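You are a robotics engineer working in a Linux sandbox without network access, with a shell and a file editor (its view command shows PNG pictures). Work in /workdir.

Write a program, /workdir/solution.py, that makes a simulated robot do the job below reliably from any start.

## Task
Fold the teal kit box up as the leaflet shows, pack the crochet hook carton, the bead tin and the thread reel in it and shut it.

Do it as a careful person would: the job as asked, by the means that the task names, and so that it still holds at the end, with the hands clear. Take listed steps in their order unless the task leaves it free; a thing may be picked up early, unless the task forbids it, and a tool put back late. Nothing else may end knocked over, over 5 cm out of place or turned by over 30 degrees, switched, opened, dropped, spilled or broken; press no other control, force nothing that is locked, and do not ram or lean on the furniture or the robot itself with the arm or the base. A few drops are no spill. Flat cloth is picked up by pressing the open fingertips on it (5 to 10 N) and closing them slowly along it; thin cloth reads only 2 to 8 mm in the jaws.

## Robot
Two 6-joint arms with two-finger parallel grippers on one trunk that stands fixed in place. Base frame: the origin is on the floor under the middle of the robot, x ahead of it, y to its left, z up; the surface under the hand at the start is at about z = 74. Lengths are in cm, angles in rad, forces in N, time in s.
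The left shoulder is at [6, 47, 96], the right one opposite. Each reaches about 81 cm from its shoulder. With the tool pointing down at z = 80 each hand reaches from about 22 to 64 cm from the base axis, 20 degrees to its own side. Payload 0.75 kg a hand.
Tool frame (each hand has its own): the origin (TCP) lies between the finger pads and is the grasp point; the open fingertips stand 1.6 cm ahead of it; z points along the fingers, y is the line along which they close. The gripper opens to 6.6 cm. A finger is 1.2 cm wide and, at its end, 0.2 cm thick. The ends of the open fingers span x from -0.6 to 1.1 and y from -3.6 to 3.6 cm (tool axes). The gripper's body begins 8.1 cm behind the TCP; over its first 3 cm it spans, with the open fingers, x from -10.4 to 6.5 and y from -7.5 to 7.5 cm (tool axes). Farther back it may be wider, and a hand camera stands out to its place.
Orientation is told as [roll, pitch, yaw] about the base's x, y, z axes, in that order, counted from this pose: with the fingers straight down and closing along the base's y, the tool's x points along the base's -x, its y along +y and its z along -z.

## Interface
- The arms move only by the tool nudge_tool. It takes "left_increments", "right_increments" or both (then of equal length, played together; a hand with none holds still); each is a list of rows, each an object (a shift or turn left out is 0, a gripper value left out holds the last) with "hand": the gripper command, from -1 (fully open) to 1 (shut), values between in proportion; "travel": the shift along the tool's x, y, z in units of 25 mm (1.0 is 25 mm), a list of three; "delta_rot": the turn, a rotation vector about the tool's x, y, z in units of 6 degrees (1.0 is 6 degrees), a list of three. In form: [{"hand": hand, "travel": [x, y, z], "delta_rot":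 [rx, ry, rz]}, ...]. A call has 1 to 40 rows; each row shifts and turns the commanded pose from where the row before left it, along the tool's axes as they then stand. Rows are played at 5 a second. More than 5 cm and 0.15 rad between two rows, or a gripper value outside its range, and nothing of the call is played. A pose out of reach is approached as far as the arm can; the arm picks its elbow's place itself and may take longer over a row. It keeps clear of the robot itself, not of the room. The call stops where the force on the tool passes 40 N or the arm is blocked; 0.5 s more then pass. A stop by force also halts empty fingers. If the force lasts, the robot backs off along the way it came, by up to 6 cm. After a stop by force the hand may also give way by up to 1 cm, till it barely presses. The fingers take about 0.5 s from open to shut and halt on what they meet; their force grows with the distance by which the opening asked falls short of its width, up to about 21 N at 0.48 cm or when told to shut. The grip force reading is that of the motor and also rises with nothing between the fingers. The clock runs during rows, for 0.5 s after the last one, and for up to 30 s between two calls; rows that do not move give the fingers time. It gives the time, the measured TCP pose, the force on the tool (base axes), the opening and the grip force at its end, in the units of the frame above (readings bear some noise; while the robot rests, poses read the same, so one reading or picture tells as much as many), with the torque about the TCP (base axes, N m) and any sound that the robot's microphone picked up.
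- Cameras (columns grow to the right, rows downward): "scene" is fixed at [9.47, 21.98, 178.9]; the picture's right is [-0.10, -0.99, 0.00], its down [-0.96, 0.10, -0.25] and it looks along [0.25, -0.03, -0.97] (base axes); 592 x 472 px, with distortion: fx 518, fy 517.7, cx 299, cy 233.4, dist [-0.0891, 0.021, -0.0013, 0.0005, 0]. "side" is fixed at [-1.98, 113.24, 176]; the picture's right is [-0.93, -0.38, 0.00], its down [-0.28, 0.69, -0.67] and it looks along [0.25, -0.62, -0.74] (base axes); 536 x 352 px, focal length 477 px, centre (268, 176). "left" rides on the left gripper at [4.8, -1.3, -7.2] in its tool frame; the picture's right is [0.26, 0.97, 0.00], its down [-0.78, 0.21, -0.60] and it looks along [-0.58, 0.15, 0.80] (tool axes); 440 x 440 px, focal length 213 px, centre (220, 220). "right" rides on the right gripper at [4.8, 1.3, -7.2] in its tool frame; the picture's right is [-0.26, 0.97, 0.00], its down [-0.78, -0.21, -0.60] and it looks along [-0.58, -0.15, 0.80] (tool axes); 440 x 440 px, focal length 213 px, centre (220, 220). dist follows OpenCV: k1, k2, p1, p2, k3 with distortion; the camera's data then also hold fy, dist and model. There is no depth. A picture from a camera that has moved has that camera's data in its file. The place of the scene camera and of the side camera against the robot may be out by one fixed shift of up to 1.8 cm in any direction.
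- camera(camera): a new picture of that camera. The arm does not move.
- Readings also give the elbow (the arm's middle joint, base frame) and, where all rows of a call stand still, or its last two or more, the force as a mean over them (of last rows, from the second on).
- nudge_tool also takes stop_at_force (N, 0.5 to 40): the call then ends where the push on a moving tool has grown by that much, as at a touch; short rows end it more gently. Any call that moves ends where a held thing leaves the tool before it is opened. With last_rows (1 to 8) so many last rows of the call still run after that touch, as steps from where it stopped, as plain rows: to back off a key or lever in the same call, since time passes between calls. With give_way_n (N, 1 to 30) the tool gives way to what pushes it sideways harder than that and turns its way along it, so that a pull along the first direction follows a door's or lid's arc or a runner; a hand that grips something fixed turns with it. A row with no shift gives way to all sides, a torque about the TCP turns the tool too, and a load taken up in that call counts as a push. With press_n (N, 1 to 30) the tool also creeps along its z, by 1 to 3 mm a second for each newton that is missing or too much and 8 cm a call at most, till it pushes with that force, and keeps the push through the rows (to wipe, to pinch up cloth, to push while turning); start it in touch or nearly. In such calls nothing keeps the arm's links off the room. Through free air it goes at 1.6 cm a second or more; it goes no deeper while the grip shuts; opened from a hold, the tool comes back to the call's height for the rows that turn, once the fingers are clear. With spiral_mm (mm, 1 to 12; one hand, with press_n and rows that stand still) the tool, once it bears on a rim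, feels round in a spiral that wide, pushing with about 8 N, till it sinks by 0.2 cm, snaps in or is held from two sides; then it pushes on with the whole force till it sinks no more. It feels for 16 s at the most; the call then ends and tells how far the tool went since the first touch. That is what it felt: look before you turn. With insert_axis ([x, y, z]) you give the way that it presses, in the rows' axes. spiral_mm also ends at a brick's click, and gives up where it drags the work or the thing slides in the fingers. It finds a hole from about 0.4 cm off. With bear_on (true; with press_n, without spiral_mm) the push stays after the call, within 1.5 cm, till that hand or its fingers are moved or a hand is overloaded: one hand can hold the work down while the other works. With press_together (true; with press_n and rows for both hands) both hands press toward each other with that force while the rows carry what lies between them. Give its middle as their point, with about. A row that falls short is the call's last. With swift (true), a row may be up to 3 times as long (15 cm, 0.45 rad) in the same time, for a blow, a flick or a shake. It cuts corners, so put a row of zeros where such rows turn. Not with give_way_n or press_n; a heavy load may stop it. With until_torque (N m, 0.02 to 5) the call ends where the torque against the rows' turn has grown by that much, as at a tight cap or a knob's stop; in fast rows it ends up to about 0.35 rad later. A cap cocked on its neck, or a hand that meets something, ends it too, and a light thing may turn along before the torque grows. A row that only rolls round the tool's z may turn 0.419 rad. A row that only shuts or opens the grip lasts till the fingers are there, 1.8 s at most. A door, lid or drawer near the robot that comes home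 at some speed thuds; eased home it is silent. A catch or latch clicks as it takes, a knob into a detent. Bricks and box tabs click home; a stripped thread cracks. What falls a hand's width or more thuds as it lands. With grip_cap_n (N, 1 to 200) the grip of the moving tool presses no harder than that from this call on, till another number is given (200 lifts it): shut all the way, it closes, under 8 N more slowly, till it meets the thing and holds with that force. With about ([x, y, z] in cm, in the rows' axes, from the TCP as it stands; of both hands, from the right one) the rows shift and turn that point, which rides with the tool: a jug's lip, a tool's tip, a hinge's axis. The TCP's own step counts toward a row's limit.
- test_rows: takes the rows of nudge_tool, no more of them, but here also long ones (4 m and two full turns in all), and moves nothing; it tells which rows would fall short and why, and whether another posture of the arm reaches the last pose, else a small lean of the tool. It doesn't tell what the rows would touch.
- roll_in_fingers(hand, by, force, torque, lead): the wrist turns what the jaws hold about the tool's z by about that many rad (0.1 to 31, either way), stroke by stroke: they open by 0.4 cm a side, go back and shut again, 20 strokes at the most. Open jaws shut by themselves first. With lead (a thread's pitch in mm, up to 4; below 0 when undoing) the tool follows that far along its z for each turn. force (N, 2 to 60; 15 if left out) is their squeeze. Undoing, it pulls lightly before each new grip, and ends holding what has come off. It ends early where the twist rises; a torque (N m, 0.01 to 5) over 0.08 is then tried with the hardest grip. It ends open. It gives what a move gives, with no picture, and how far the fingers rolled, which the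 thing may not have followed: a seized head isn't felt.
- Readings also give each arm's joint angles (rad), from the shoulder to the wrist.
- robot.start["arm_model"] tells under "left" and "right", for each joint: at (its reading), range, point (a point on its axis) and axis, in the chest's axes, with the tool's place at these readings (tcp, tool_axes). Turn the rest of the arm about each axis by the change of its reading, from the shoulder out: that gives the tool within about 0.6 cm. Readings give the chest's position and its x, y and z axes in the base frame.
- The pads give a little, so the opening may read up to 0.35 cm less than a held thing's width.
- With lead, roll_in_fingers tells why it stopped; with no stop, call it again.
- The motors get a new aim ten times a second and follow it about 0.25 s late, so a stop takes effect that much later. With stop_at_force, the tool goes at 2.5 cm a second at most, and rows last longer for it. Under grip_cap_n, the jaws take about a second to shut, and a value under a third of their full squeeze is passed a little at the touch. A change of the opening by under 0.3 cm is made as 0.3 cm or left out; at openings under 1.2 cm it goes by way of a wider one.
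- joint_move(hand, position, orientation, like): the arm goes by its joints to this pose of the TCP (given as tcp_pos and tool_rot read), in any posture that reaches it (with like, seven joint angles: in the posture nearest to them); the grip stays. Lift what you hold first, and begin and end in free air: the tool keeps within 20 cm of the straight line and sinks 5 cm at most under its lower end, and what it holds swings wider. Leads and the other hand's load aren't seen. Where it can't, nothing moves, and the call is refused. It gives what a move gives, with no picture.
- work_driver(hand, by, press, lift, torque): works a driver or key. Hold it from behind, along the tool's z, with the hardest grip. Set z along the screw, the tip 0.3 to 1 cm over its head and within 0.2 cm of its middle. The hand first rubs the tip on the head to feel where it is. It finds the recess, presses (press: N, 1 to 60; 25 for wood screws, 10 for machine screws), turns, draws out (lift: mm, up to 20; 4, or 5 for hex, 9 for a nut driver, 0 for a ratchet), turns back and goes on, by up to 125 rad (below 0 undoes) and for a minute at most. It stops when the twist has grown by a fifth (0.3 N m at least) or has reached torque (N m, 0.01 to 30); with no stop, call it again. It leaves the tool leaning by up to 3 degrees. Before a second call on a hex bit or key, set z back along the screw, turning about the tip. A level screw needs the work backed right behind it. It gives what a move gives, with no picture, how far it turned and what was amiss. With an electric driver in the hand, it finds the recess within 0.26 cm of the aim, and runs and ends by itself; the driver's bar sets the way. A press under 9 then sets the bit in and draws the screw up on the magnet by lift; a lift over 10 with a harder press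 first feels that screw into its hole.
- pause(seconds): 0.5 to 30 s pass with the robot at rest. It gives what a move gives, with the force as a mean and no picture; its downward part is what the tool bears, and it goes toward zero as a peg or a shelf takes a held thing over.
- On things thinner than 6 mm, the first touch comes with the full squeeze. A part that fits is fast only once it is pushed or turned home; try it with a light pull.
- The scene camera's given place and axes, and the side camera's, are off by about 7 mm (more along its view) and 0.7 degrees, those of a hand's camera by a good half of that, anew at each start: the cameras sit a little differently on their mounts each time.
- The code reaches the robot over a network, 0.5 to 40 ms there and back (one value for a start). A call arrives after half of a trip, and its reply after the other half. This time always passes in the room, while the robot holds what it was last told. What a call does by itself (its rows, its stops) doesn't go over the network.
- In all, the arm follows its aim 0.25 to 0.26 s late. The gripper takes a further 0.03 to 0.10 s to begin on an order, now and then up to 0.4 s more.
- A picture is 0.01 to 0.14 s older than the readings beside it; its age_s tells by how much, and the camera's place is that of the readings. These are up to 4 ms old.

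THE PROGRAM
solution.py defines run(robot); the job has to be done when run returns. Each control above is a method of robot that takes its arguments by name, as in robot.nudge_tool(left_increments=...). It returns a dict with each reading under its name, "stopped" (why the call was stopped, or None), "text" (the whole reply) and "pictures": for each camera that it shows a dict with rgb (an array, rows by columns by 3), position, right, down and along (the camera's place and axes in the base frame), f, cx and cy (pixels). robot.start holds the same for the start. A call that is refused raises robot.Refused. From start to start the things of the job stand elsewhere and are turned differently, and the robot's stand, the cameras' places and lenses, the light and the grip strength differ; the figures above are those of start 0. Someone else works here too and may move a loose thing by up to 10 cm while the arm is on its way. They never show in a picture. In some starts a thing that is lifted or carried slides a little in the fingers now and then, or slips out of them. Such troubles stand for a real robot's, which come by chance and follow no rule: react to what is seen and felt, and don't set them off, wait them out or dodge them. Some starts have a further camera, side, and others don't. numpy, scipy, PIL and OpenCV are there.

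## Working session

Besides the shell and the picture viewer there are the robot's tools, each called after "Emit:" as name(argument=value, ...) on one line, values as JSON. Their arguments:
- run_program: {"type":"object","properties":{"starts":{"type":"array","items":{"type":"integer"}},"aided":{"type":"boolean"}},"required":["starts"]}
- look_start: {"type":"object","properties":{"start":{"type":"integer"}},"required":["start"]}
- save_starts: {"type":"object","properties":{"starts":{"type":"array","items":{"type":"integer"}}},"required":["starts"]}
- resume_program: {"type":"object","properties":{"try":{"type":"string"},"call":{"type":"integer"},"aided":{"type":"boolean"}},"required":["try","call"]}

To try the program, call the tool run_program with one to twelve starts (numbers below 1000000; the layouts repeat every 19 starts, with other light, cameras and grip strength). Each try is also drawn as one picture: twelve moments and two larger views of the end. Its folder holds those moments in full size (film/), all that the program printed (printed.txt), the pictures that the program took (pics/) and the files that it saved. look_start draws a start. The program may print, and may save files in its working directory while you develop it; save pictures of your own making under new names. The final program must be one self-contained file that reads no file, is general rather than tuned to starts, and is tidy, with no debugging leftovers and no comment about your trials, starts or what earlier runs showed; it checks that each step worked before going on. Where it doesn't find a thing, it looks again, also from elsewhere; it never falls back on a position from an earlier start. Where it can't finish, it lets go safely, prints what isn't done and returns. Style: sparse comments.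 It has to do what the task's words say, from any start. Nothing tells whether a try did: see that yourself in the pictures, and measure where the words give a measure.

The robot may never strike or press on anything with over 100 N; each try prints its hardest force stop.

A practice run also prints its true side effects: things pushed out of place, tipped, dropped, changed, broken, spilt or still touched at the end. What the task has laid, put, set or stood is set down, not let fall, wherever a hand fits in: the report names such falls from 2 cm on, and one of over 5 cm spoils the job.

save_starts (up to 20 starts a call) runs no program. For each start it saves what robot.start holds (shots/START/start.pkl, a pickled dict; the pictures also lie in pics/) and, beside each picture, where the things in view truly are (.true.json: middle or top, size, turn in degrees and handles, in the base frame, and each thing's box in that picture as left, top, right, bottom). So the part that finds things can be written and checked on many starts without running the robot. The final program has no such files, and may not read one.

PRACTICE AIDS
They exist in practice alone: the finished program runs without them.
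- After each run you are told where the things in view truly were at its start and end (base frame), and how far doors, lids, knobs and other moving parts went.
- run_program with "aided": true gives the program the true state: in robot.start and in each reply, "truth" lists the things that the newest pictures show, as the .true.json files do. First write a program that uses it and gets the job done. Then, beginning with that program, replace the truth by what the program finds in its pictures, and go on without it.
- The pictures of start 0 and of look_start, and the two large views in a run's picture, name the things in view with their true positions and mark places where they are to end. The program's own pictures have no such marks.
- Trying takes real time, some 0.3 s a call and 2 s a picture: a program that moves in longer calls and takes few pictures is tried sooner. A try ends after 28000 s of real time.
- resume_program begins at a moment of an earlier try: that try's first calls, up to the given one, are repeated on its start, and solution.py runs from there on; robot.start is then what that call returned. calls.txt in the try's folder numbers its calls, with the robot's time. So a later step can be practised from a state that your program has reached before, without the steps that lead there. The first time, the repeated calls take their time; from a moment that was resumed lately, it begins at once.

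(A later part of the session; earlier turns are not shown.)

```bash
cd /workdir && cat src/d_items.py src/e_hands.py
```

```text
# ---------------------------------------------------------------- the things to pack

# hues and size of the coloured part seen from above, its height, and the thing's length and width
Kind = namedtuple('Kind', 'hues size level length width')
KINDS = {'tin': Kind((318, 356), (4.3, 4.3), 1.8, 4.9, 4.9),
         'reel': Kind((250, 295), (2.7, 2.7), 1.8, 4.2, 4.2),
         'carton': Kind((38, 66), (14.3, 3.3), .85, 14, 2.6)}
Spot = namedtuple('Spot', 'xy heading')


def sightings(name, picture, eye):
    """Patches of the thing's colour and size that stand out from their ground, as (misfit, spot), best first."""
    kind, plan, found = KINDS[name], Plan((14, -46), (76, 60), 6), []
    hsv = cv2.cvtColor(np.float32(cv2.GaussianBlur(picture.rgb, (0, 0), .6)), cv2.COLOR_RGB2HSV)

    def coloured(least, slack):
        image = cv2.inRange(hsv, (kind.hues[0] - slack, least, 35), (kind.hues[1] + slack, 1, 255))
        return np.uint8(plan.of(picture, image, *eye, kind.level) > 127)

    for least in (.23, .38):
        faint, patches = coloured(.65 * least, 10), cv2.morphologyEx(coloured(least, 0), cv2.MORPH_CLOSE, disc(7))
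        for contour in cv2.findContours(patches, cv2.RETR_EXTERNAL, cv2.CHAIN_APPROX_NONE)[0]:
            points = np.float32(contour[:, 0, ::-1] / plan.per_cm + plan.low)
            middle, sides, heading = cv2.minAreaRect(points)
            if min(sides) < 1.2 or cv2.contourArea(points) < .55 * np.prod(sides):
                continue
            misfit = np.hypot(*np.log((np.sort(sides)[::-1] + .2) / kind.size) * (1, .4 if name == 'carton' else 1))
            rim, inside = (cv2.drawContours(np.zeros_like(faint), [contour], 0, 1, width) for width in (20, -1))
            if misfit < .45 and faint[(rim > 0) & (cv2.dilate(inside, disc(11)) == 0)].mean() < .35:
                found.append((misfit, Spot(vec(*middle), heading + 90 * (sides[1] > sides[0]))))
    return sorted(found, key=lambda sighting: sighting[0])


def spine(name, spot):
    """Points along a thing's middle, half its width from its outline."""
    reach = (KINDS[name].length - KINDS[name].width) / 2
    return spot.xy + np.outer(np.linspace(-reach, reach, int(reach) + 1), polar(spot.heading))


def room(points, name, spot):
    """The least distance from points on the table to a thing."""
    return np.linalg.norm(points[:, None] - spine(name, spot), axis=2).min() - KINDS[name].width / 2


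def grip_axes(heading, tilt):
    """Tool axes with level jaws that close across the heading."""
    return about(UP, heading) @ frame(vec(sin(tilt), 0, -cos(tilt)), vec(0, 1, 0))


def grips(hand, name, here, there, others, aligned=False):
    """How well a hand can take a thing here and set it down there, and its axes for both."""
    def rate(xy, R):
        tips = xy + np.outer((-3.9, 3.9), R[:2, 1])
        reach = margin(hand, [tip_at(vec(*xy, TABLE + h), R) for h in (.4, 7)])
        space = min([room(tips, *other) for other in others], default=9)
        return min(reach, .5) + min(space - 1.5, 0) + .05 * R[:, 0] @ unit((SHOULDER[hand] - vec(*xy, 0)) * FLAT)

    def best(spot, headings, tilt):
        return max(((rate(spot.xy, R), R) for R in (grip_axes(h, tilt) for h in headings)), key=lambda pair: pair[0])

    def headings(spot, fixed):
        return spot.heading + np.arange(0, 360, 180 if fixed else 20)

    options = []
    for tilt in (0, 10, -10, 20, -20, 30):
        taking = best(here, headings(here, name == 'carton'), tilt)
        setting = best(there, headings(there, name == 'carton' or aligned), tilt)
        options.append((min(taking[0], setting[0]) - .008 * abs(tilt), taking[1], setting[1]))
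    return max(options, key=lambda option: option[0])
# ---------------------------------------------------------------- moving the arms

def tool_axes(angles):
    return Rotation.from_euler('xyz', angles).as_matrix() @ np.diag([-1.0, 1, -1])


def pieces(start, end, step, turn):
    return int(np.ceil(max(1e-3, np.linalg.norm(end.p - start.p) / step, np.linalg.norm(end.force - start.force) / 4,
                           np.degrees(np.linalg.norm(turn_of(start.R.T @ end.R))) / turn) - 1e-6))


def blend(start, end, share):
    return Way(start.p + (end.p - start.p) * share, start.R @ turned(turn_of(start.R.T @ end.R) * share),
               start.gap if end.gap is None else end.gap, start.force + (end.force - start.force) * share)


def in_steps(starts, ways, step, turn):
    """Cuts the hands' ways into equally many short steps."""
    paths = {hand: [starts[hand]] for hand in ways}
    for k in range(max(map(len, ways.values()))):
        legs = {hand: (paths[hand][-1], way[min(k, len(way) - 1)]) for hand, way in ways.items()}
        n = max(pieces(*leg, step, turn) for leg in legs.values())
        for hand, leg in legs.items():
            paths[hand] += [blend(*leg, (i + 1) / n) for i in range(n)]
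    return {hand: path[1:] for hand, path in paths.items()}


def row(start, end):
    values = {'travel': (start.R.T @ (end.p - start.p) / 2.5).tolist(),
              'delta_rot': (np.degrees(turn_of(start.R.T @ end.R)) / 6).tolist()}
    return values if end.gap is None else {**values, 'hand': float(np.clip(1 - 2 * end.gap / OPEN, -1, 1))}


def raised(hand, way, height):
    """The waypoint lifted to a height over the table and drawn in to where the arm reaches."""
    p = vec(*way.p[:2], max(way.p[2], TABLE + height))
    for _ in range(30):
        if margin(hand, [(p, way.R)]) > -.8:
            break
        p = p + .5 * unit((SHOULDER[hand] - p) * FLAT)
    return Way(p, way.R, way.gap)


def swing(hand, start, end):
    """A straight way on which the wrist turns joint by joint, so never through a limit."""
    first, last = inverse(hand, start.p, start.R), inverse(hand, end.p, end.R)
    if first is None or last is None:
        raise Setback(f'a place is beyond the {hand} arm')
    n = int(np.abs(last - first).max() / .3) + 1
    return [Way(start.p + (end.p - start.p) * k / n, forward(hand, first + (last - first) * k / n)[1], end.gap)
            for k in range(1, n + 1)]


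class Hands:
    """Moves the hands through true poses, allowing for the joints' offsets, friction and give."""

    def __init__(self, robot, tracker):
        self.robot, self.tracker, self.reading = robot, tracker, robot.start
        self.command, self.aim, self.load, self.lag = {}, {}, {}, {}
        self.pressing, self.clear, self.heard = {}, {}, ''
        for hand in SHOULDER:
            self.resync(hand)

    def read(self, hand):
        return Way(vec(*self.reading[hand + '_tcp_pos']), tool_axes(self.reading[hand + '_tool_rot']))

    def joints(self, hand):
        return inverse(hand, *self.read(hand)[:2])

    def pose(self, hand):
        return Way(*forward(hand, self.joints(hand) + self.tracker.offsets(hand)))

    def tip(self, hand, y=0.0, x=.25):
        pose = self.pose(hand)
        return pose.p + pose.R @ vec(x, y, 1.6)

    def gap(self, hand):
        return self.reading[hand + '_finger_gap']

    def miss(self, hand):
        return self.pose(hand).p - self.aim[hand].p

    def resync(self, hand):
        self.command[hand], self.aim[hand] = self.read(hand), self.pose(hand)
        self.load[hand], self.lag[hand] = self.joints(hand), np.zeros(6)

    def commanded(self, hand, way):
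        """The pose to command next so that the hand arrives at a waypoint."""
        q = inverse(hand, way.p, way.R)
        if q is None or q[1] > 1.23 or not .1 < q[4] < 2.2 or abs(q[5]) > 3.05:
            raise Setback(f'a place is beyond the {hand} arm')
        q = q - self.tracker.offsets(hand)
        load = q + wind_up(hand, q, way.force)
        self.lag[hand] = np.clip(self.lag[hand] - 8 * wrap(load - self.load[hand]), *friction_band(q))
        self.load[hand] = load
        return Way(*forward(hand, load - self.lag[hand]), way.gap)

    def play(self, paths, options):
        """Plays the steps. Returns the number of the step at which the robot stopped, or None."""
        rows, owners, commands = {hand: [] for hand in paths}, [], dict(self.command)
        for k in range(len(next(iter(paths.values())))):
            aims = {hand: [self.commanded(hand, path[k])] for hand, path in paths.items()}
            for hand, steps in in_steps(commands, aims, 4.9, 8.3).items():
                rows[hand] += [row(a, b) for a, b in zip([commands[hand]] + steps, steps)]
                commands[hand] = steps[-1]._replace(gap=None)
            owners += [k] * len(steps)
        for first in range(0, len(owners), 40):
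            calls = {hand + '_increments': its[first:first + 40] for hand, its in rows.items()}
            self.reading = self.robot.nudge_tool(**calls, **options)
            text = self.reading['text']
            self.heard += ' '.join(re.findall(r'heard: (.*)', text))
            stop = re.search(r'stopped in row (\d+)', text) or re.search(r'out of reach.*?row (\d+)', text)
            if stop or self.reading['stopped']:
                overload = self.reading['stopped'] and 'left the tool' not in text
                for hand in SHOULDER if overload else paths:
                    self.resync(hand)
                return owners[min(first + int(stop[1] if stop else 1), len(owners)) - 1]
        self.command = commands
        self.aim.update({hand: path[-1]._replace(gap=None) for hand, path in paths.items()})
        return None

    def go(self, ways, step=2.0, turn=4.6, cap=None, tries=3):
        """Moves each hand along its way, and takes the way up again after a stop. Returns whether it got to the end."""
        options = {} if cap is None else {'grip_cap_n': cap}
        for hand, way in ways.items():
            self.pressing.pop(hand, None)
            if way[-1].force.any():
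                self.pressing[hand] = way[-1]
        for _ in range(tries):
            slack = {hand: [way] for hand, way in self.pressing.items() if not self.aim[hand].force.any()}
            paths = in_steps(self.aim, {**slack, **ways}, step, turn)
            stop = self.play(paths, options)
            if stop is None:
                return True
            ways, options = {hand: paths[hand][stop:] for hand in ways}, {}
        return False

    def move(self, hand, *way, **options):
        return self.go({hand: way}, **options)

    def travel(self, hand, *way, height=11, cap=200):
        """Goes to a way's start over the top of everything on the table, and then along it."""
        start, end = raised(hand, self.aim[hand], height), raised(hand, way[0], height)
        if not self.move(hand, start, *swing(hand, start, end), *way, step=4, turn=7.4, cap=cap, tries=2):
            raise Setback(f'the {hand} arm was held up')

    def stow(self, hand):
        p = SHOULDER[hand] * (0, .95, 0) + vec(29, 0, 98)
        if np.linalg.norm(self.aim[hand].p - p) > 1:
            self.travel(hand, Way(p, leaning(hand, p, 0), OPEN), height=14)

    def picture(self, camera):
        data = self.robot.camera(camera=camera)['pictures'][camera]
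        return Picture(camera, data, self.joints(camera) if camera in SHOULDER else None, self.clear.get(camera, 1))


class Crease:
    """A fold line as one hand works on it. Places are (out, h): across the line and up from the table."""

    def __init__(self, hand, origin, outward, pitch=0, sign=None):
        self.hand, self.origin, self.outward, self.pitch = hand, origin, outward, pitch
        along = cross(UP, outward)
        self.along = along * np.sign(along @ (SHOULDER[hand] - origin))
        self.sign = sign or np.sign(cross(UP, origin - SHOULDER[hand]) @ outward)
        self.corner = .25 if not pitch else .8 if self.axes(0)[2, 0] < 0 else -.3

    def axes(self, roll):
        """Tool axes with the jaws across the line and the hand rolled inward."""
        body = cos(self.pitch) * (UP * cos(roll) - self.outward * sin(roll)) + sin(self.pitch) * self.along
        return frame(-body, self.sign * (self.outward * cos(roll) + UP * sin(roll)))

    def middle(self, place, roll, gap=None, force=(0, 0), y=0.0):
        return tip_at(self.origin + self.outward * place[0] + UP * place[1], self.axes(roll), gap,
                      self.outward * force[0] + UP * force[1], self.sign * y, self.corner)

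    def inner(self, place, roll, span, force=(0, 0), squeeze=0.0):
        return self.middle(place, roll, span - squeeze, force, -span / 2)

    def outer(self, place, roll, span):
        return self.middle(place, roll, span, y=span / 2)

    def tip(self, hands, side):
        """Where the inner (-1) or the outer (1) fingertip is."""
        offset = hands.tip(self.hand, side * self.sign * hands.gap(self.hand) / 2, self.corner) - self.origin
        return vec(offset @ self.outward, offset[2])

    def roll(self, hands):
        return np.degrees(np.arcsin(self.sign * hands.pose(self.hand).R[2, 1]))
```

```bash
cd /workdir && cat src/f_bench.py
```

```text
# ---------------------------------------------------------------- finding and moving things on the bench

FOLDING_PLACE, PACKING_PLACE = vec(39, 19), vec(39, 0)
END = {-1: 'near', 1: 'far'}


def glide(box, goal):
    """The box's centre and turn along a slide that ends square at the goal."""
    start = vec(box['x'], box['y'])
    return [(vec(*start + (goal - start) * k, TABLE), about(UP, box['yaw'] * (1 - k))) for k in np.linspace(0, 1, 7)]


def footprints(box, poses):
    """For each panel, its corners over the table in all of the box's poses."""
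    corners = [PANELS[name].outline @ R[:, :2].T + t for name, (R, t) in panel_frames(box.folds()).items()]
    return [np.vstack([points @ R.T + centre for centre, R in poses])[:, :2] for points in corners]


def survey_poses(hand, box, count=7):
    """Poses that show the blank from many sides, the most upright one first."""
    random, poses = np.random.RandomState(1), []
    for _ in range(6000):
        tip = vec(*random.uniform((30, box['y'] - 24, TABLE + 9), (46, box['y'] + 22, TABLE + 16)))
        pose = tip_at(tip, leaning(hand, tip, *random.uniform((0, -170, -110), (50, 170, 110))), OPEN)
        sight = unit(box.point(0, 0) - pose.p - pose.R @ vec(4.8, 0, -7.2))
        in_view = sight @ pose.R @ vec(-.5, 0, .87) > .87 and sight[2] < -.5
        if in_view and 28 < (pose.p - 9 * pose.R[:, 2])[0] < 45 and margin(hand, [pose]) > .8:
            poses.append(pose)
            if len(poses) == 80:
                break
    if len(poses) < count:
        raise Failure(f'the {hand} hand cannot get a view of the blank')
    joints = np.array([inverse(hand, pose.p, pose.R) for pose in poses]) * (2, 2, 2, 1, 1.5, .5)
    chosen = [int(np.argmin([pose.R[2, 2] + .1 * abs(q[5]) for pose, q in zip(poses, joints)]))]
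    while len(chosen) < count:
        chosen.append(int(np.linalg.norm(joints[:, None] - joints[chosen], axis=2).min(1).argmax()))
    return [poses[k] for k in chosen]


def viewpoints(hand, spot, distance=18):
    for lean, spin, bearing in ((5, 0, 0), (20, 70, -40), (20, -70, 40), (25, 0, 0), (35, 60, 20), (35, -60, -20), (45, 0, 0)):
        R = leaning(hand, spot, lean, spin, bearing)
        pose = tip_at(spot - distance * R[:, 2], R, OPEN)
        if margin(hand, [pose]) > 0 and pose.p[0] > 25:
            yield pose


class Bench:
    """Keeps track of the box and the things, and moves them about."""

    def __init__(self, robot):
        self.box = Tracker()
        self.hands = Hands(robot, self.box)
        self.things = {}
        for hand in SHOULDER:
            data, pose = robot.start['pictures'][hand], self.hands.read(hand)
            axes = np.array([data['right'], data['down'], data['along']])
            self.box.mounts[hand] = pose.R.T @ (data['position'] - pose.p), axes @ pose.R

    def stow_both(self):
        for hand in SHOULDER:
            self.hands.stow(hand)

    def calibrate(self):
        """Finds the flat blank and learns from many views of it how each arm and camera errs."""
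        box, hands = self.box, self.hands
        self.stow_both()
        box.restart(FOLDING_PLACE)
        box.search(hands.picture('scene'), range(-80, 81, 4))
        for hand in SHOULDER:
            pictures = []
            for pose in survey_poses(hand, box):
                hands.travel(hand, pose, height=14)
                pictures.append(hands.picture(hand))
            hands.stow(hand)
            box.fit_fingertips(hand, pictures)
            fingers = np.uint8(np.median([picture.known for picture in pictures], 0) < .5)
            hands.clear[hand] = np.float32(1 - fingers)
            for picture in pictures:
                picture.known *= hands.clear[hand]
            if sum(box.observe(picture) for picture in pictures) < len(pictures) - 1:
                raise Setback('the views of the blank do not agree')
        for hand in SHOULDER:
            box.settle(hand)

    def look(self, hand, guesses=({},)):
        picture = self.hands.picture(hand)
        if self.box.observe(picture, guesses):
            return True
        self.box.jostle(2, 6)
        return self.box.observe(picture, guesses)

    def inspect(self, hand, u, v, guesses=({},), views=1):
        """Measures the box from over (u, v); looks for it afresh if it is not where it was."""
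        for _ in range(2):
            for pose in viewpoints(hand, self.box.point(u, v, 2)):
                self.hands.travel(hand, pose)
                views -= self.look(hand, guesses)
                if views <= 0:
                    return
            self.stow_both()
            self.box.search(self.hands.picture('scene'), range(-40, 41, 4))
        raise Setback('the box does not look as it should')

    def slide_box(self, goal, within=.8):
        """Takes the box by a standing side, slides it to a place and squares it."""
        box, hands = self.box, self.hands
        end = -1 if box['near side'] > 60 else 1
        for _ in range(4):
            if np.linalg.norm((box['x'], box['y']) - goal) < within and abs(box['yaw']) < 3 * within:
                return
            hands.stow('right')

            def way(pitch):
                return [Crease('left', centre + R @ vec(8.6 * end, 4, 0), R @ vec(end, 0, 0), pitch, sign).middle((0, 3.5), 0)
                        for centre, R in glide(box, goal)]

            sign = Crease('left', box.point(8.6 * end, 4), box.direction(end, 0)).sign
            path = way(next((pitch for pitch in (0, 10, 20) if margin('left', way(pitch)) > 0), 30))
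            pinch = shifted(path[0], box.direction(4.4 * end * cos(box[END[end] + ' side']), 0, -.2))
            hands.travel('left', shifted(pinch, 3.7 * UP)._replace(gap=4))
            hands.move('left', pinch)
            hands.move('left', pinch._replace(gap=0))
            hands.move('left', *path, step=1.5, turn=3.5)
            free = path[-1]._replace(gap=4)
            hands.move('left', free, free, free, shifted(free, 6 * UP))
            for name, value, spread in (('x', goal[0], 1.5), ('y', goal[1], 1.5), ('yaw', 0, 5)):
                box.expect(name, value, spread)
            box.loosen(END[end] + ' side', 2)
            self.inspect('left', 0, 3)
        raise Setback('the box does not slide to its place')

    def note_things(self, picture, names=KINDS, misfit=.3):
        """Takes down where a picture shows the things. Returns the names of those it shows."""
        shown = set()
        for name in names:
            before = self.things[name].xy if name in self.things else PACKING_PLACE
            seen = [(m + np.linalg.norm(spot.xy - before) / 150, spot)
                    for m, spot in sightings(name, picture, self.box.eye(picture)) if m < misfit]
            if seen:
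                self.things[name] = min(seen, key=lambda sighting: sighting[0])[1]
                shown.add(name)
        return shown

    def find_things(self, names=KINDS):
        """Looks over the table, from more places if need be, till all the things named are seen."""
        missing = set(names)
        self.hands.stow('left')
        for hand, x, y in (('right', 42, -12), ('right', 50, -24), ('right', 38, 2), ('left', 46, 8), ('right', 34, -26)):
            for pose in list(viewpoints(hand, vec(x, y, TABLE), 24))[:1]:
                self.hands.stow('left' if hand == 'right' else 'right')
                self.hands.travel(hand, pose, height=16)
                missing -= self.note_things(self.hands.picture(hand), missing)
            if not missing:
                return
        self.stow_both()
        missing -= self.note_things(self.hands.picture('scene'), missing, .45)
        if missing:
            raise Setback(f'the {" and the ".join(missing)} cannot be seen')

    def look_closely(self, hand, name):
        for attempt in range(2):
            for pose in list(viewpoints(hand, vec(*self.things[name].xy, TABLE + 1), 12))[:3]:
                before = self.things[name].xy
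                self.hands.travel(hand, pose)
                if self.note_things(self.hands.picture(hand), [name], .2):
                    if np.linalg.norm(self.things[name].xy - before) < 4:
                        return
                    break
            else:
                self.find_things([name])
        raise Setback(f'the {name} cannot be seen from close by')

    def others(self, name):
        return [(other, spot) for other, spot in self.things.items() if other != name]

    def carry(self, hand, name, there, in_box=False):
        """Takes a thing where it is seen to be and sets it down at a spot."""
        hands, width = self.hands, KINDS[name].width
        self.look_closely(hand, name)
        here = self.things[name]
        score, taking, setting = grips(hand, name, here, there, self.others(name), in_box)
        if score < -2.5:
            raise Setback(f'the {hand} hand cannot take the {name}')
        over = 7.2 if self.box['near side'] > 20 and (in_box or here.xy[1] > self.box['y'] - 15) else 3.5
        grasp = tip_at(vec(*here.xy, TABLE + .55), taking, min(OPEN, width + 2))
        hands.travel(hand, shifted(grasp, 3 * UP))
        grasp = shifted(grasp, -hands.miss(hand))
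        hands.move(hand, grasp, step=1)
        hands.move(hand, grasp._replace(gap=0), cap=12)
        grasp = grasp._replace(gap=None)
        put = tip_at(vec(*there.xy, hands.tip(hand)[2] + CARD * in_box - .1), setting)
        lifted, above = shifted(grasp, over * UP), shifted(put, over * UP)
        held = abs(hands.gap(hand) - width + .1) < .45
        held = held and hands.move(hand, lifted, *swing(hand, lifted, above), shifted(put, 2.5 * UP), turn=7, tries=1)
        if held and hands.gap(hand) > width - .7:
            hands.move(hand, shifted(put, -hands.miss(hand)), step=.8)
            self.things[name] = there
        else:
            held = False
        end = hands.aim[hand]._replace(gap=min(OPEN, max(hands.gap(hand), width) + 1))
        hands.move(hand, end, cap=200)
        hands.move(hand, shifted(end, max(0, TABLE + 9 - end.p[2]) * UP), step=1.5)
        if not held:
            raise Setback(f'the {name} did not stay in the grip')

    def free_spot(self, name, areas, cost):
        """The cheapest spot on the table that is clear of the areas and of the other things."""
        plan = Plan()
        distances, options = plan.distances(areas), []
        for xy in Plan((33, -30), (57, 0), 1).xy.reshape(-1, 2):
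            for heading in (0, 90) if name == 'carton' else (0,):
                points = spine(name, Spot(xy, heading))
                on_table = (points > (32.5, -30.5)).all() and (points[:, 0] < np.where(points[:, 1] < -9, 57, 52)).all()
                space = min([distances[tuple(plan.cells(points).T)].min() - KINDS[name].width / 2 - 1]
                            + [room(points, *other) - KINDS[name].width / 2 - 3 for other in self.others(name)])
                if on_table:
                    options.append((cost(xy) - 30 * min(space - .5, 0), space, Spot(xy, heading)))
        _, space, spot = min(options, key=lambda option: option[0])
        return spot if space > -.5 else None

    def clear_way(self, goal):
        """Sets aside what lies where the box is to slide and where the hands are to fold its front."""
        box, plan = self.box, Plan()
        now = footprints(box, glide(box, goal)[:1])
        areas = [*footprints(box, glide(box, goal)),
                 PACKING_PLACE + np.array([(-9, -20), (9, -20), (9, 20), (-9, 20)]),
                 PACKING_PLACE + np.array([(1.5, -32), (7.5, -32), (7.5, 0), (1.5, 0)])]
        distances = plan.distances(areas)
        self.find_things()
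        for _ in range(8):
            in_way = [name for name in ('carton', 'tin', 'reel') if self.reach('right', self.things[name].xy) > 65
                      or distances[tuple(plan.cells(spine(name, self.things[name])).T)].min() < KINDS[name].width / 2 + .3]
            if not in_way:
                return
            for name in in_way:
                here = self.things[name].xy
                if self.reach('right', here) > 65:
                    hand, spot = 'left', self.free_spot(name, now, lambda xy: max(self.reach(h, xy) for h in SHOULDER))
                else:
                    hand, spot = 'right', self.free_spot(name, areas, lambda xy: np.linalg.norm(xy - here))
                if spot:
                    self.hands.stow('left' if hand == 'right' else 'right')
                    self.carry(hand, name, spot)
                    break
        raise Setback('there is no room to set the things aside')

    @staticmethod
    def reach(hand, xy):
        return np.linalg.norm(xy - SHOULDER[hand][:2])
```

```bash
cd /workdir && cat src/g_fold.py
```

```text
# ---------------------------------------------------------------- folding

# A point of the crease, the way the flap lies from it, its length, and how far inside a finger may stand.
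Flap = namedtuple('Flap', 'u v outward length depth')
FLAPS = {'near side': Flap(-8.6, 1, (-1, 0), 5.4, 4.3), 'far side': Flap(8.6, 2, (1, 0), 5.4, 4.3),
         'near wing': Flap(-8.25, 23.5, (-1, 0), 4.75, 3.8), 'far wing': Flap(8.25, 23.5, (1, 0), 4.75, 3.8),
         'inner': Flap(-2, -14.1, (0, -1), 5.5, 4.3), 'flap': Flap(0, 30.1, (0, 1), 4.65, 3.8)}


def on_front(wall, bend, along, off=0.0, facing=0.0):
    """A place on the inner wall, seen from the front crease, for given angles of the front and the inner wall."""
    slope = wall + bend
    return (vec(0, .075) + 5.41 * polar(wall) + .49 * polar(wall + bend / 2) + along * polar(slope)
            + .075 * polar(slope - 90) - off * polar(max(slope, facing)))


def on_lid(wall, lid, along, off=0.0, flap=0.0, down=0.0):
    """A place (v, h) on the lid or, down from its end, on its flap."""
    return (vec(8.45, .075) + 5.4 * polar(wall) + along * polar(wall + lid) + off * polar(wall + lid - 90)
            + down * polar(wall + lid + flap))


class Folder(Bench):
    """Creases the card. It springs back by about 40 %, so every fold is overbent and then measured."""

    def angle(self, name):
        return self.box[name] + (self.box['top'] if name == 'inner' else 0)

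    def crease(self, name):
        flap = FLAPS[name]

        def reach(crease):
            return margin('left', [crease.inner((-d, 0), roll, span) for d, span in ((.5, OPEN), (4.5, 1))
                                   for roll in (-3, 20, 30, 38, 45)])

        creases = [Crease('left', self.box.point(flap.u, flap.v), self.box.direction(*flap.outward), pitch)
                   for pitch in (0, 10, 15, 20, 25, 30, 35)]
        return next((crease for crease in creases if reach(crease) > 0), max(creases, key=reach))

    def land(self, crease, depth, roll, over, force):
        """Stands the inner fingertip on the card, depth inside the crease. Returns where it is aimed."""
        hands, place = self.hands, vec(-depth, CARD)
        hands.travel('left', crease.inner(place + (0, over + 1.5), roll, OPEN), crease.inner(place + (0, over), roll, OPEN), height=8)
        place[0] -= crease.tip(hands, -1)[0] + depth
        touch = place + (0, .2 * (roll < 0))
        hands.move('left', crease.inner(touch + (0, .5), roll, OPEN), crease.inner(touch, roll, OPEN),
                   crease.inner(touch, roll, OPEN, force), step=1)
        return place

    def skim(self, crease, place, roll, force):
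        """Rolls the hand till the outer fingertip, which stood on the table, only just clears it."""
        hands = self.hands
        table = max(crease.tip(hands, 1)[1], crease.tip(hands, -1)[1] - .25)
        roll += max(0, -2 - crease.roll(hands))
        for n in range(10):
            clearance = crease.tip(hands, 1)[1] - table
            if n and .008 < clearance < .05:
                break
            roll += .4 if clearance <= .008 else -max(.25, 6 * clearance)
            hands.move('left', crease.inner(place, roll, OPEN, force))
        return roll

    def squeeze(self, crease, place, roll, force, least, cap):
        hands = self.hands
        while hands.gap('left') > least + .3:
            gap = max(least, hands.gap('left') - 1.5)
            spans = np.linspace(hands.gap('left'), gap, 5)[1:]
            hands.move('left', *[crease.inner(place, roll, span, force) for span in spans], cap=cap)
            if hands.gap('left') > gap + .3:
                break

    def let_spring(self, crease, place, roll, force):
        gap = self.hands.gap('left')
        way = [crease.inner(place, roll + (2 - roll) * k * k, min(OPEN, gap + (OPEN - gap) * 1.3 * k), force * (1 - k))
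               for k in np.linspace(0, 1, 10)[1:]]
        self.hands.move('left', *way, crease.inner(place + (0, 7), 2, OPEN), step=3, turn=7.4, cap=200)

    def lever_up(self, name):
        """Takes the flap between a fingertip inside the crease and one at its edge, and rolls the hand inward."""
        hands, flap, crease, rest = self.hands, FLAPS[name], self.crease(name), max(0, self.angle(name))
        flat, force = rest < 10, vec(0, -17)
        depth = min(OPEN - flap.length * cos(rest) - (.55 if rest < 30 else .7), flap.depth)
        roll = -3 if flat else .5
        place = self.land(crease, depth, roll, flap.length * sin(rest) + 1.2, force)
        if flat:
            roll = self.skim(crease, place, roll, force)
        if rest < 20:
            span, force = flap.length * cos(rest) + depth, force - (1, 0)
            hands.move('left', *[crease.inner(place, roll, s, force, s - span + .8) for s in ((OPEN + span) / 2, span)], cap=7)
        else:
            self.squeeze(crease, place, roll, force, depth + .4, 8)
        gap = hands.gap('left')
        edge_on = gap > depth + 1.2
        rolls = roll + vec(1.5, 3.5, 6, 9, 12, 16, 20, 25, 30, 35, 40, 45) if flat else np.linspace(roll, 45, 10)[1:]
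        way = [crease.inner(place, r, gap if edge_on else depth * cos(r) + .4, force * (1 - r / 150), edge_on) for r in rolls]
        hands.move('left', *way, turn=7, cap=7 if edge_on else 12)
        if not flat:
            self.squeeze(crease, place, rolls[-1], .7 * force, .3, 7 if edge_on else 14)
        self.let_spring(crease, place, rolls[-1], .7 * force)

    def overbend(self, name, gap):
        """Presses a standing flap nearly flat onto the inner finger and holds it there."""
        crease, depth, force = self.crease(name), FLAPS[name].depth, vec(0, -16)
        place = self.land(crease, depth, 1, 6.2, force)
        way = [crease.inner(place, roll, depth * cos(roll) + .4, force) for roll in np.linspace(1, 42, 10)]
        way += [crease.inner(place, 42, span, force) for span in [*np.linspace(way[-1].gap, gap, 5)] + [gap] * 8]
        self.hands.move('left', *way, turn=7)
        self.let_spring(crease, place, 42, force)

    def fold_flap(self, name, least, gap=1.6):
        """Works a flap up till it rests at the least angle or more."""
        box, flap = self.box, FLAPS[name]
        self.hands.stow('right')
        box.jostle()
        self.inspect('left', .6 * flap.u, flap.v)
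        for _ in range(14):
            rest = self.angle(name)
            if rest >= least:
                return
            if flap.depth + flap.length * cos(rest) < OPEN - .6:
                self.overbend(name, gap)
                gap = max(gap - .25, .6)
            else:
                self.lever_up(name)
            box.jostle(.3, 1)
            box.expect(name, box[name] + 10, 30 if rest < 60 else 8)
            box.loosen('top', 4 * (name == 'inner'))
            for ear in PANELS:
                box.loosen(ear, 8) if PANELS[ear].parent == name else None
            guesses = [{name: box[name] + more} for more in ((-10, 10, 35) if rest < 60 else (0,))]
            if not self.look('left', guesses) or box[name] > 60 or box.spread(name) > 4:
                self.inspect('left', .6 * flap.u, flap.v, guesses)
        raise Setback(f'the {name} does not stay up')

    def hold_down(self, u, v, lean, spin=0, bearing=0):
        point = self.box.point(u, v, CARD)
        touch = tip_at(point, leaning('left', point, lean, spin, bearing), 0, x=0)
        self.hands.travel('left', shifted(touch, 1.2 * UP))
        self.hands.move('left', touch, touch._replace(force=-18 * UP), step=.7)

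    def let_up(self, hand):
        touch = self.hands.aim[hand]._replace(force=np.zeros(3))
        self.hands.move(hand, touch, shifted(touch, 8 * UP))

    def twist_ear(self, end):
        """Pinches a front ear from above and turns it in, far enough to rest square to its side."""
        box, hands, side, name = self.box, self.hands, END[end] + ' side', END[end] + ' front ear'
        outward, ahead, hinge = box.direction(end, 0), box.direction(0, -1), box.point(8.6 * end, -8.3, .08)

        def pose(wall, fold, flip, lean, gap=None):
            upward, inward = outward * cos(wall) + UP * sin(wall), UP * cos(wall) - outward * sin(wall)
            along = ahead * cos(fold) + inward * sin(fold)
            point = hinge + 3.5 * upward + 3.8 * along
            slant = np.tan(np.radians(lean)) * (along @ unit((SHOULDER['right'] - point) * FLAT))
            return tip_at(point, frame(-upward - slant * along, flip * cross(upward, along)), gap)

        def turn(*grip):
            return [pose(86, fold, *grip) for fold in np.linspace(box[name], 162, 14)]

        def ease(grip):
            joints = [inverse('right', way.p, way.R) for way in turn(*grip)]
            if any(q is None for q in joints) or np.abs(np.diff([q[5] for q in joints])).max() > 2:
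                return -99
            return min(0, margin('right', turn(*grip))) - .01 * grip[1] - .01 * max(abs(q[5]) for q in joints)

        grip = max(((flip, lean) for flip in (1, -1) for lean in (0, 10, 20)), key=ease)
        astride = pose(box[side], box[name], *grip, 4)
        hands.travel('right', shifted(astride, 3.5 * UP))
        hands.move('right', astride)
        hands.move('right', astride._replace(gap=0))
        hands.move('right', *turn(*grip), *turn(*grip)[-1:] * 6, turn=7.4)
        free = pose(86, 88, *grip, 2.5)
        hands.move('right', *[pose(86, fold, *grip) for fold in np.linspace(162, 95, 5)], free, free, shifted(free, 5 * UP), turn=7.4)

    def fold_front_ears(self):
        box = self.box
        self.hands.stow('right')
        self.hold_down(0, 21, 20)
        box.jostle()
        self.inspect('right', 0, -8)
        for end in (-1, 1):
            name = END[end] + ' front ear'
            for _ in range(4):
                if box[name] > 76:
                    break
                self.twist_ear(end)
                box.jostle(.3, 1)
                box.loosen(END[end] + ' side', 4)
                box.expect(name, 80, 25)
                self.inspect('right', 4 * end, -8, [{name: 80}, {name: 35}])
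            else:
                raise Setback(f'the {name} does not stay in')
        self.hands.stow('right')
        self.let_up('left')

    def roll_front_over(self):
        """One finger raises the front wall while the other bends the inner wall over the ears and down."""
        box, hands = self.box, self.hands
        crease, bend = Crease('right', box.point(4.5, -8.45), box.direction(0, -1)), self.angle('inner')

        def under(wall, bend, roll, span, back=0):
            out, h = on_front(wall, bend, 5.25, 1.7, 113 + roll)
            return crease.inner((out + .15 + back, max(h, .35)), roll, span)

        def astride(wall, bend, low):
            place = on_front(wall, bend, 3.55) + (.15, .2)
            across = vec(.1 + low * cos(wall), low) - place
            return crease.inner(place, np.degrees(np.arctan2(across[1], across[0])), np.hypot(*across))

        start = under(box['front'], bend, -40, 0, 1.5)
        hands.travel('right', shifted(start, 2 * UP))
        hands.move('right', start, under(box['front'], bend, -40, 0), under(7, bend + 14, -40, 0), under(14, bend + 22, -40, 0),
                   under(27, bend + 25, -42, 1.5), under(40, bend + 28, -45, 4), step=.7)
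        hands.move('right', under(55, bend + 30, -48, 4.6), under(68, 63, -50, 4.8), under(74, 67, -46, 4.8),
                   astride(80, 78, 4.2), step=.7)
        hands.move('right', astride(82, 95, 4), astride(83, 110, 3.9), astride(84, 125, 3.7), step=.7)
        hands.move('right', astride(86, 138, 3.2), astride(88, 150, 2.7), crease.outer((.15, 2), 0, 1.9), step=.7)
        hands.move('right', *[crease.outer((.1, 2), 0, span) for span in (1.4, .9, .6, .6)])
        hands.move('right', *[hands.aim['right']._replace(gap=0)] * 3, cap=12)

    def press_home(self):
        """Presses the top of the front wall down till the tabs click into their slots."""
        box, hands = self.box, self.hands
        fingers = unit(box.direction(.84, -.27, -1))
        top = tip_at(box.point(-5.5, -8.1, 5.85), frame(fingers, cross(fingers, box.direction(0, 1))), 0)
        touch = hands.aim['left']._replace(force=np.zeros(3))
        up, near = shifted(touch, box.direction(-5, 2, 7)), shifted(top, box.direction(-2, 3, 3))
        hands.move('left', touch, up, *swing('left', up, near), shifted(top, 2 * UP), shifted(top, UP), turn=7.4)
        top = shifted(top, -hands.miss('left') * FLAT)
        hands.move('left', top, step=.5)
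        for force in (10, 16, 22, 27):
            if 'click' in hands.heard or not hands.move('left', top._replace(force=-force * UP), tries=1):
                break
        hands.move('left', top, shifted(top, 1.5 * UP), shifted(top, box.direction(-5, 7, 3)))

    def fold_front(self):
        box, hands = self.box, self.hands
        hands.stow('right')
        self.hold_down(-2, 6, 30, 180, -38)
        hands.heard = ''
        self.roll_front_over()
        self.press_home()
        pinch = hands.aim['right']._replace(gap=3)
        hands.move('right', pinch, pinch, pinch, shifted(pinch, 7 * UP), cap=200)
        hands.stow('left')
        if 'click' not in hands.heard:
            raise Failure('the inner wall has not locked')
        for name, value in (('front', 90), ('top', 93), ('inner', 87), ('near side', 90), ('far side', 90),
                            ('near front ear', 90), ('far front ear', 90)):
            box.expect(name, value, .5)
        box.jostle(1, 3)
        self.inspect('right', 0, 0, views=2)

    def from_outside(self):
        return frame(self.box.direction(0, sin(58), -cos(58)), self.box.direction(-1, 0))

    def bear_on_front(self):
        """Leans on the top of the front wall with the flanks of the right fingers."""
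        box, R = self.box, self.from_outside()
        touch = Way(box.point(0, -8.2, 5.55) - R @ vec(1.35, 0, .2), R, 4)
        self.hands.travel('right', shifted(touch, box.direction(0, -.7, 2)))
        self.hands.move('right', shifted(touch, box.direction(0, -.7)), touch._replace(force=box.direction(0, 5, -14)), step=.5)

    def leave_front(self):
        touch = self.hands.aim['right']._replace(force=np.zeros(3))
        self.hands.move('right', touch, shifted(touch, .8 * UP), shifted(touch, self.box.direction(0, -4.5, 1.5)))

    def sweep_ear(self, end):
        """Pushes a back ear round with the shut fingers."""
        box, hands = self.box, self.hands
        R = leaning('left', box.point(6 * end, 8), 12)

        def at(fold, h=3.2):
            return tip_at(box.point(end * (8.6 - 4 * sin(fold)), 8.22 + 4 * cos(fold), h), R, 0)

        first = box[END[end] + ' back ear'] - 28
        hands.travel('left', at(first, 7))
        hands.move('left', *map(at, np.linspace(first, 147, 12)), *[at(147)] * 10, *map(at, np.linspace(147, 65, 5)), at(65, 8))

    def fold_back_ears(self):
        box = self.box
        self.hands.stow('left')
        self.bear_on_front()
        box.jostle()
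        self.inspect('left', 0, 9)
        for end in (1, -1):
            name = END[end] + ' back ear'
            for _ in range(4):
                if box[name] > 80:
                    break
                self.sweep_ear(end)
                box.jostle(.3, 1)
                box.expect(name, 88, 25)
                self.inspect('left', 4 * end, 9, [{name: 88}, {name: 40}])
            else:
                raise Setback(f'the {name} does not stay in')
        self.leave_front()

    def crease_back(self):
        """Raises the lid by its flap so that the back wall keeps a bend."""
        box, hands = self.box, self.hands
        hands.stow('left')
        self.bear_on_front()
        box.jostle()
        self.inspect('left', 0, 22)
        crease = Crease('left', box.point(0, 0), box.direction(0, 1), 20)

        def at(wall, gap=None):
            return crease.middle(on_lid(wall, 0, 16.25, 0, box['flap'], 2.6), min(.8 * wall, 42), gap)

        hands.travel('left', shifted(at(0, 3.5), 4 * UP))
        hands.move('left', at(0))
        hands.move('left', at(0, 0), cap=14)
        hands.move('left', *map(at, np.linspace(0, 65, 8)), *[at(65)] * 6, *map(at, np.linspace(65, 20, 4)))
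        hands.move('left', at(20, 4), at(20, 4), shifted(at(20, 4), 6 * UP), cap=200)
        self.leave_front()
        box.jostle()
        box.expect('back', 15, 10)
        box.expect('lid', 2, 6)
        box.loosen('flap', 5)
        self.inspect('left', 0, 20, views=2)

    def bring_lid_over(self):
        """Gets under the lid and carries it over till its wings have entered the box."""
        box = self.box
        crease = Crease('left', box.point(0, 0), box.direction(0, 1))

        def behind(wall, lid, along, lean=55):
            return crease.middle(on_lid(wall, lid, along, .2), -lean, 0)

        self.hands.travel('left', behind(5, 0, 21, 42))
        self.hands.move('left', behind(5, 0, 17, 42), behind(10, 0, 15.3, 44), behind(25, 0, 15.3, 48), behind(40, 8, 15),
                        behind(52, 18, 14.5), behind(65, 28, 13), behind(75, 32, 11.5), behind(84, 36, 10.5),
                        behind(90, 43, 9.6), behind(90, 50, 9.3), behind(90, 57, 8.9), step=1.2)

    def tuck_flap(self):
        """Lowers the lid while the right fingertips steer its flap in behind the front wall."""
        box, hands = self.box, self.hands
        crease = Crease('left', box.point(0, 0), box.direction(0, 1))

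        def lid_at(lid):
            return crease.middle((1, 5.55 + 7.45 * cos(lid) / sin(lid)), -55, 0)

        def flap_at(lid, flap, down=2.9):
            v, h = on_lid(90, lid, 16.25, 0, flap, down)
            return tip_at(box.point(0, v - .15, h), self.from_outside(), 4, x=-.3)

        hands.move('left', lid_at(60), lid_at(63), step=.5)
        self.leave_front()
        hands.move('right', flap_at(68, 25, 5.5))
        hands.move('left', lid_at(68), step=.5)
        box.jostle(1, 2)
        for name, value, spread in (('back', 90, 1), ('lid', 66, 4), ('flap', 81, 5)):
            box.expect(name, value, spread)
        self.look('right')
        hands.move('right', *[flap_at(68, flap) for flap in (50, 70, 90, 112)], step=.7)
        hands.go({'left': [lid_at(lid) for lid in (71, 74, 77, 80)],
                  'right': [flap_at(71, 112), flap_at(74, 112, 2.8), flap_at(77, 110, 2.4), flap_at(80, 106, 1.8)]})
        hands.move('right', flap_at(80, 20, 3), flap_at(70, 10, 7))
        hands.move('left', lid_at(85), lid_at(90), step=.5)
        hands.move('left', lid_at(80), shifted(lid_at(80), box.direction(0, 4, 9)))

    def shut(self):
        box = self.box
        self.hands.stow('left')
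        self.bear_on_front()
        box.jostle()
        self.inspect('left', 0, 15)
        self.bring_lid_over()
        self.tuck_flap()
        self.hands.stow('left')
        box.jostle(1, 2)
        for name, value, spread in (('back', 89, 2), ('lid', 85, 15), ('flap', 88, 3)):
            box.expect(name, value, spread)
        self.inspect('right', 0, -4, [{'lid': 90}, {'lid': 63}], views=2)
```

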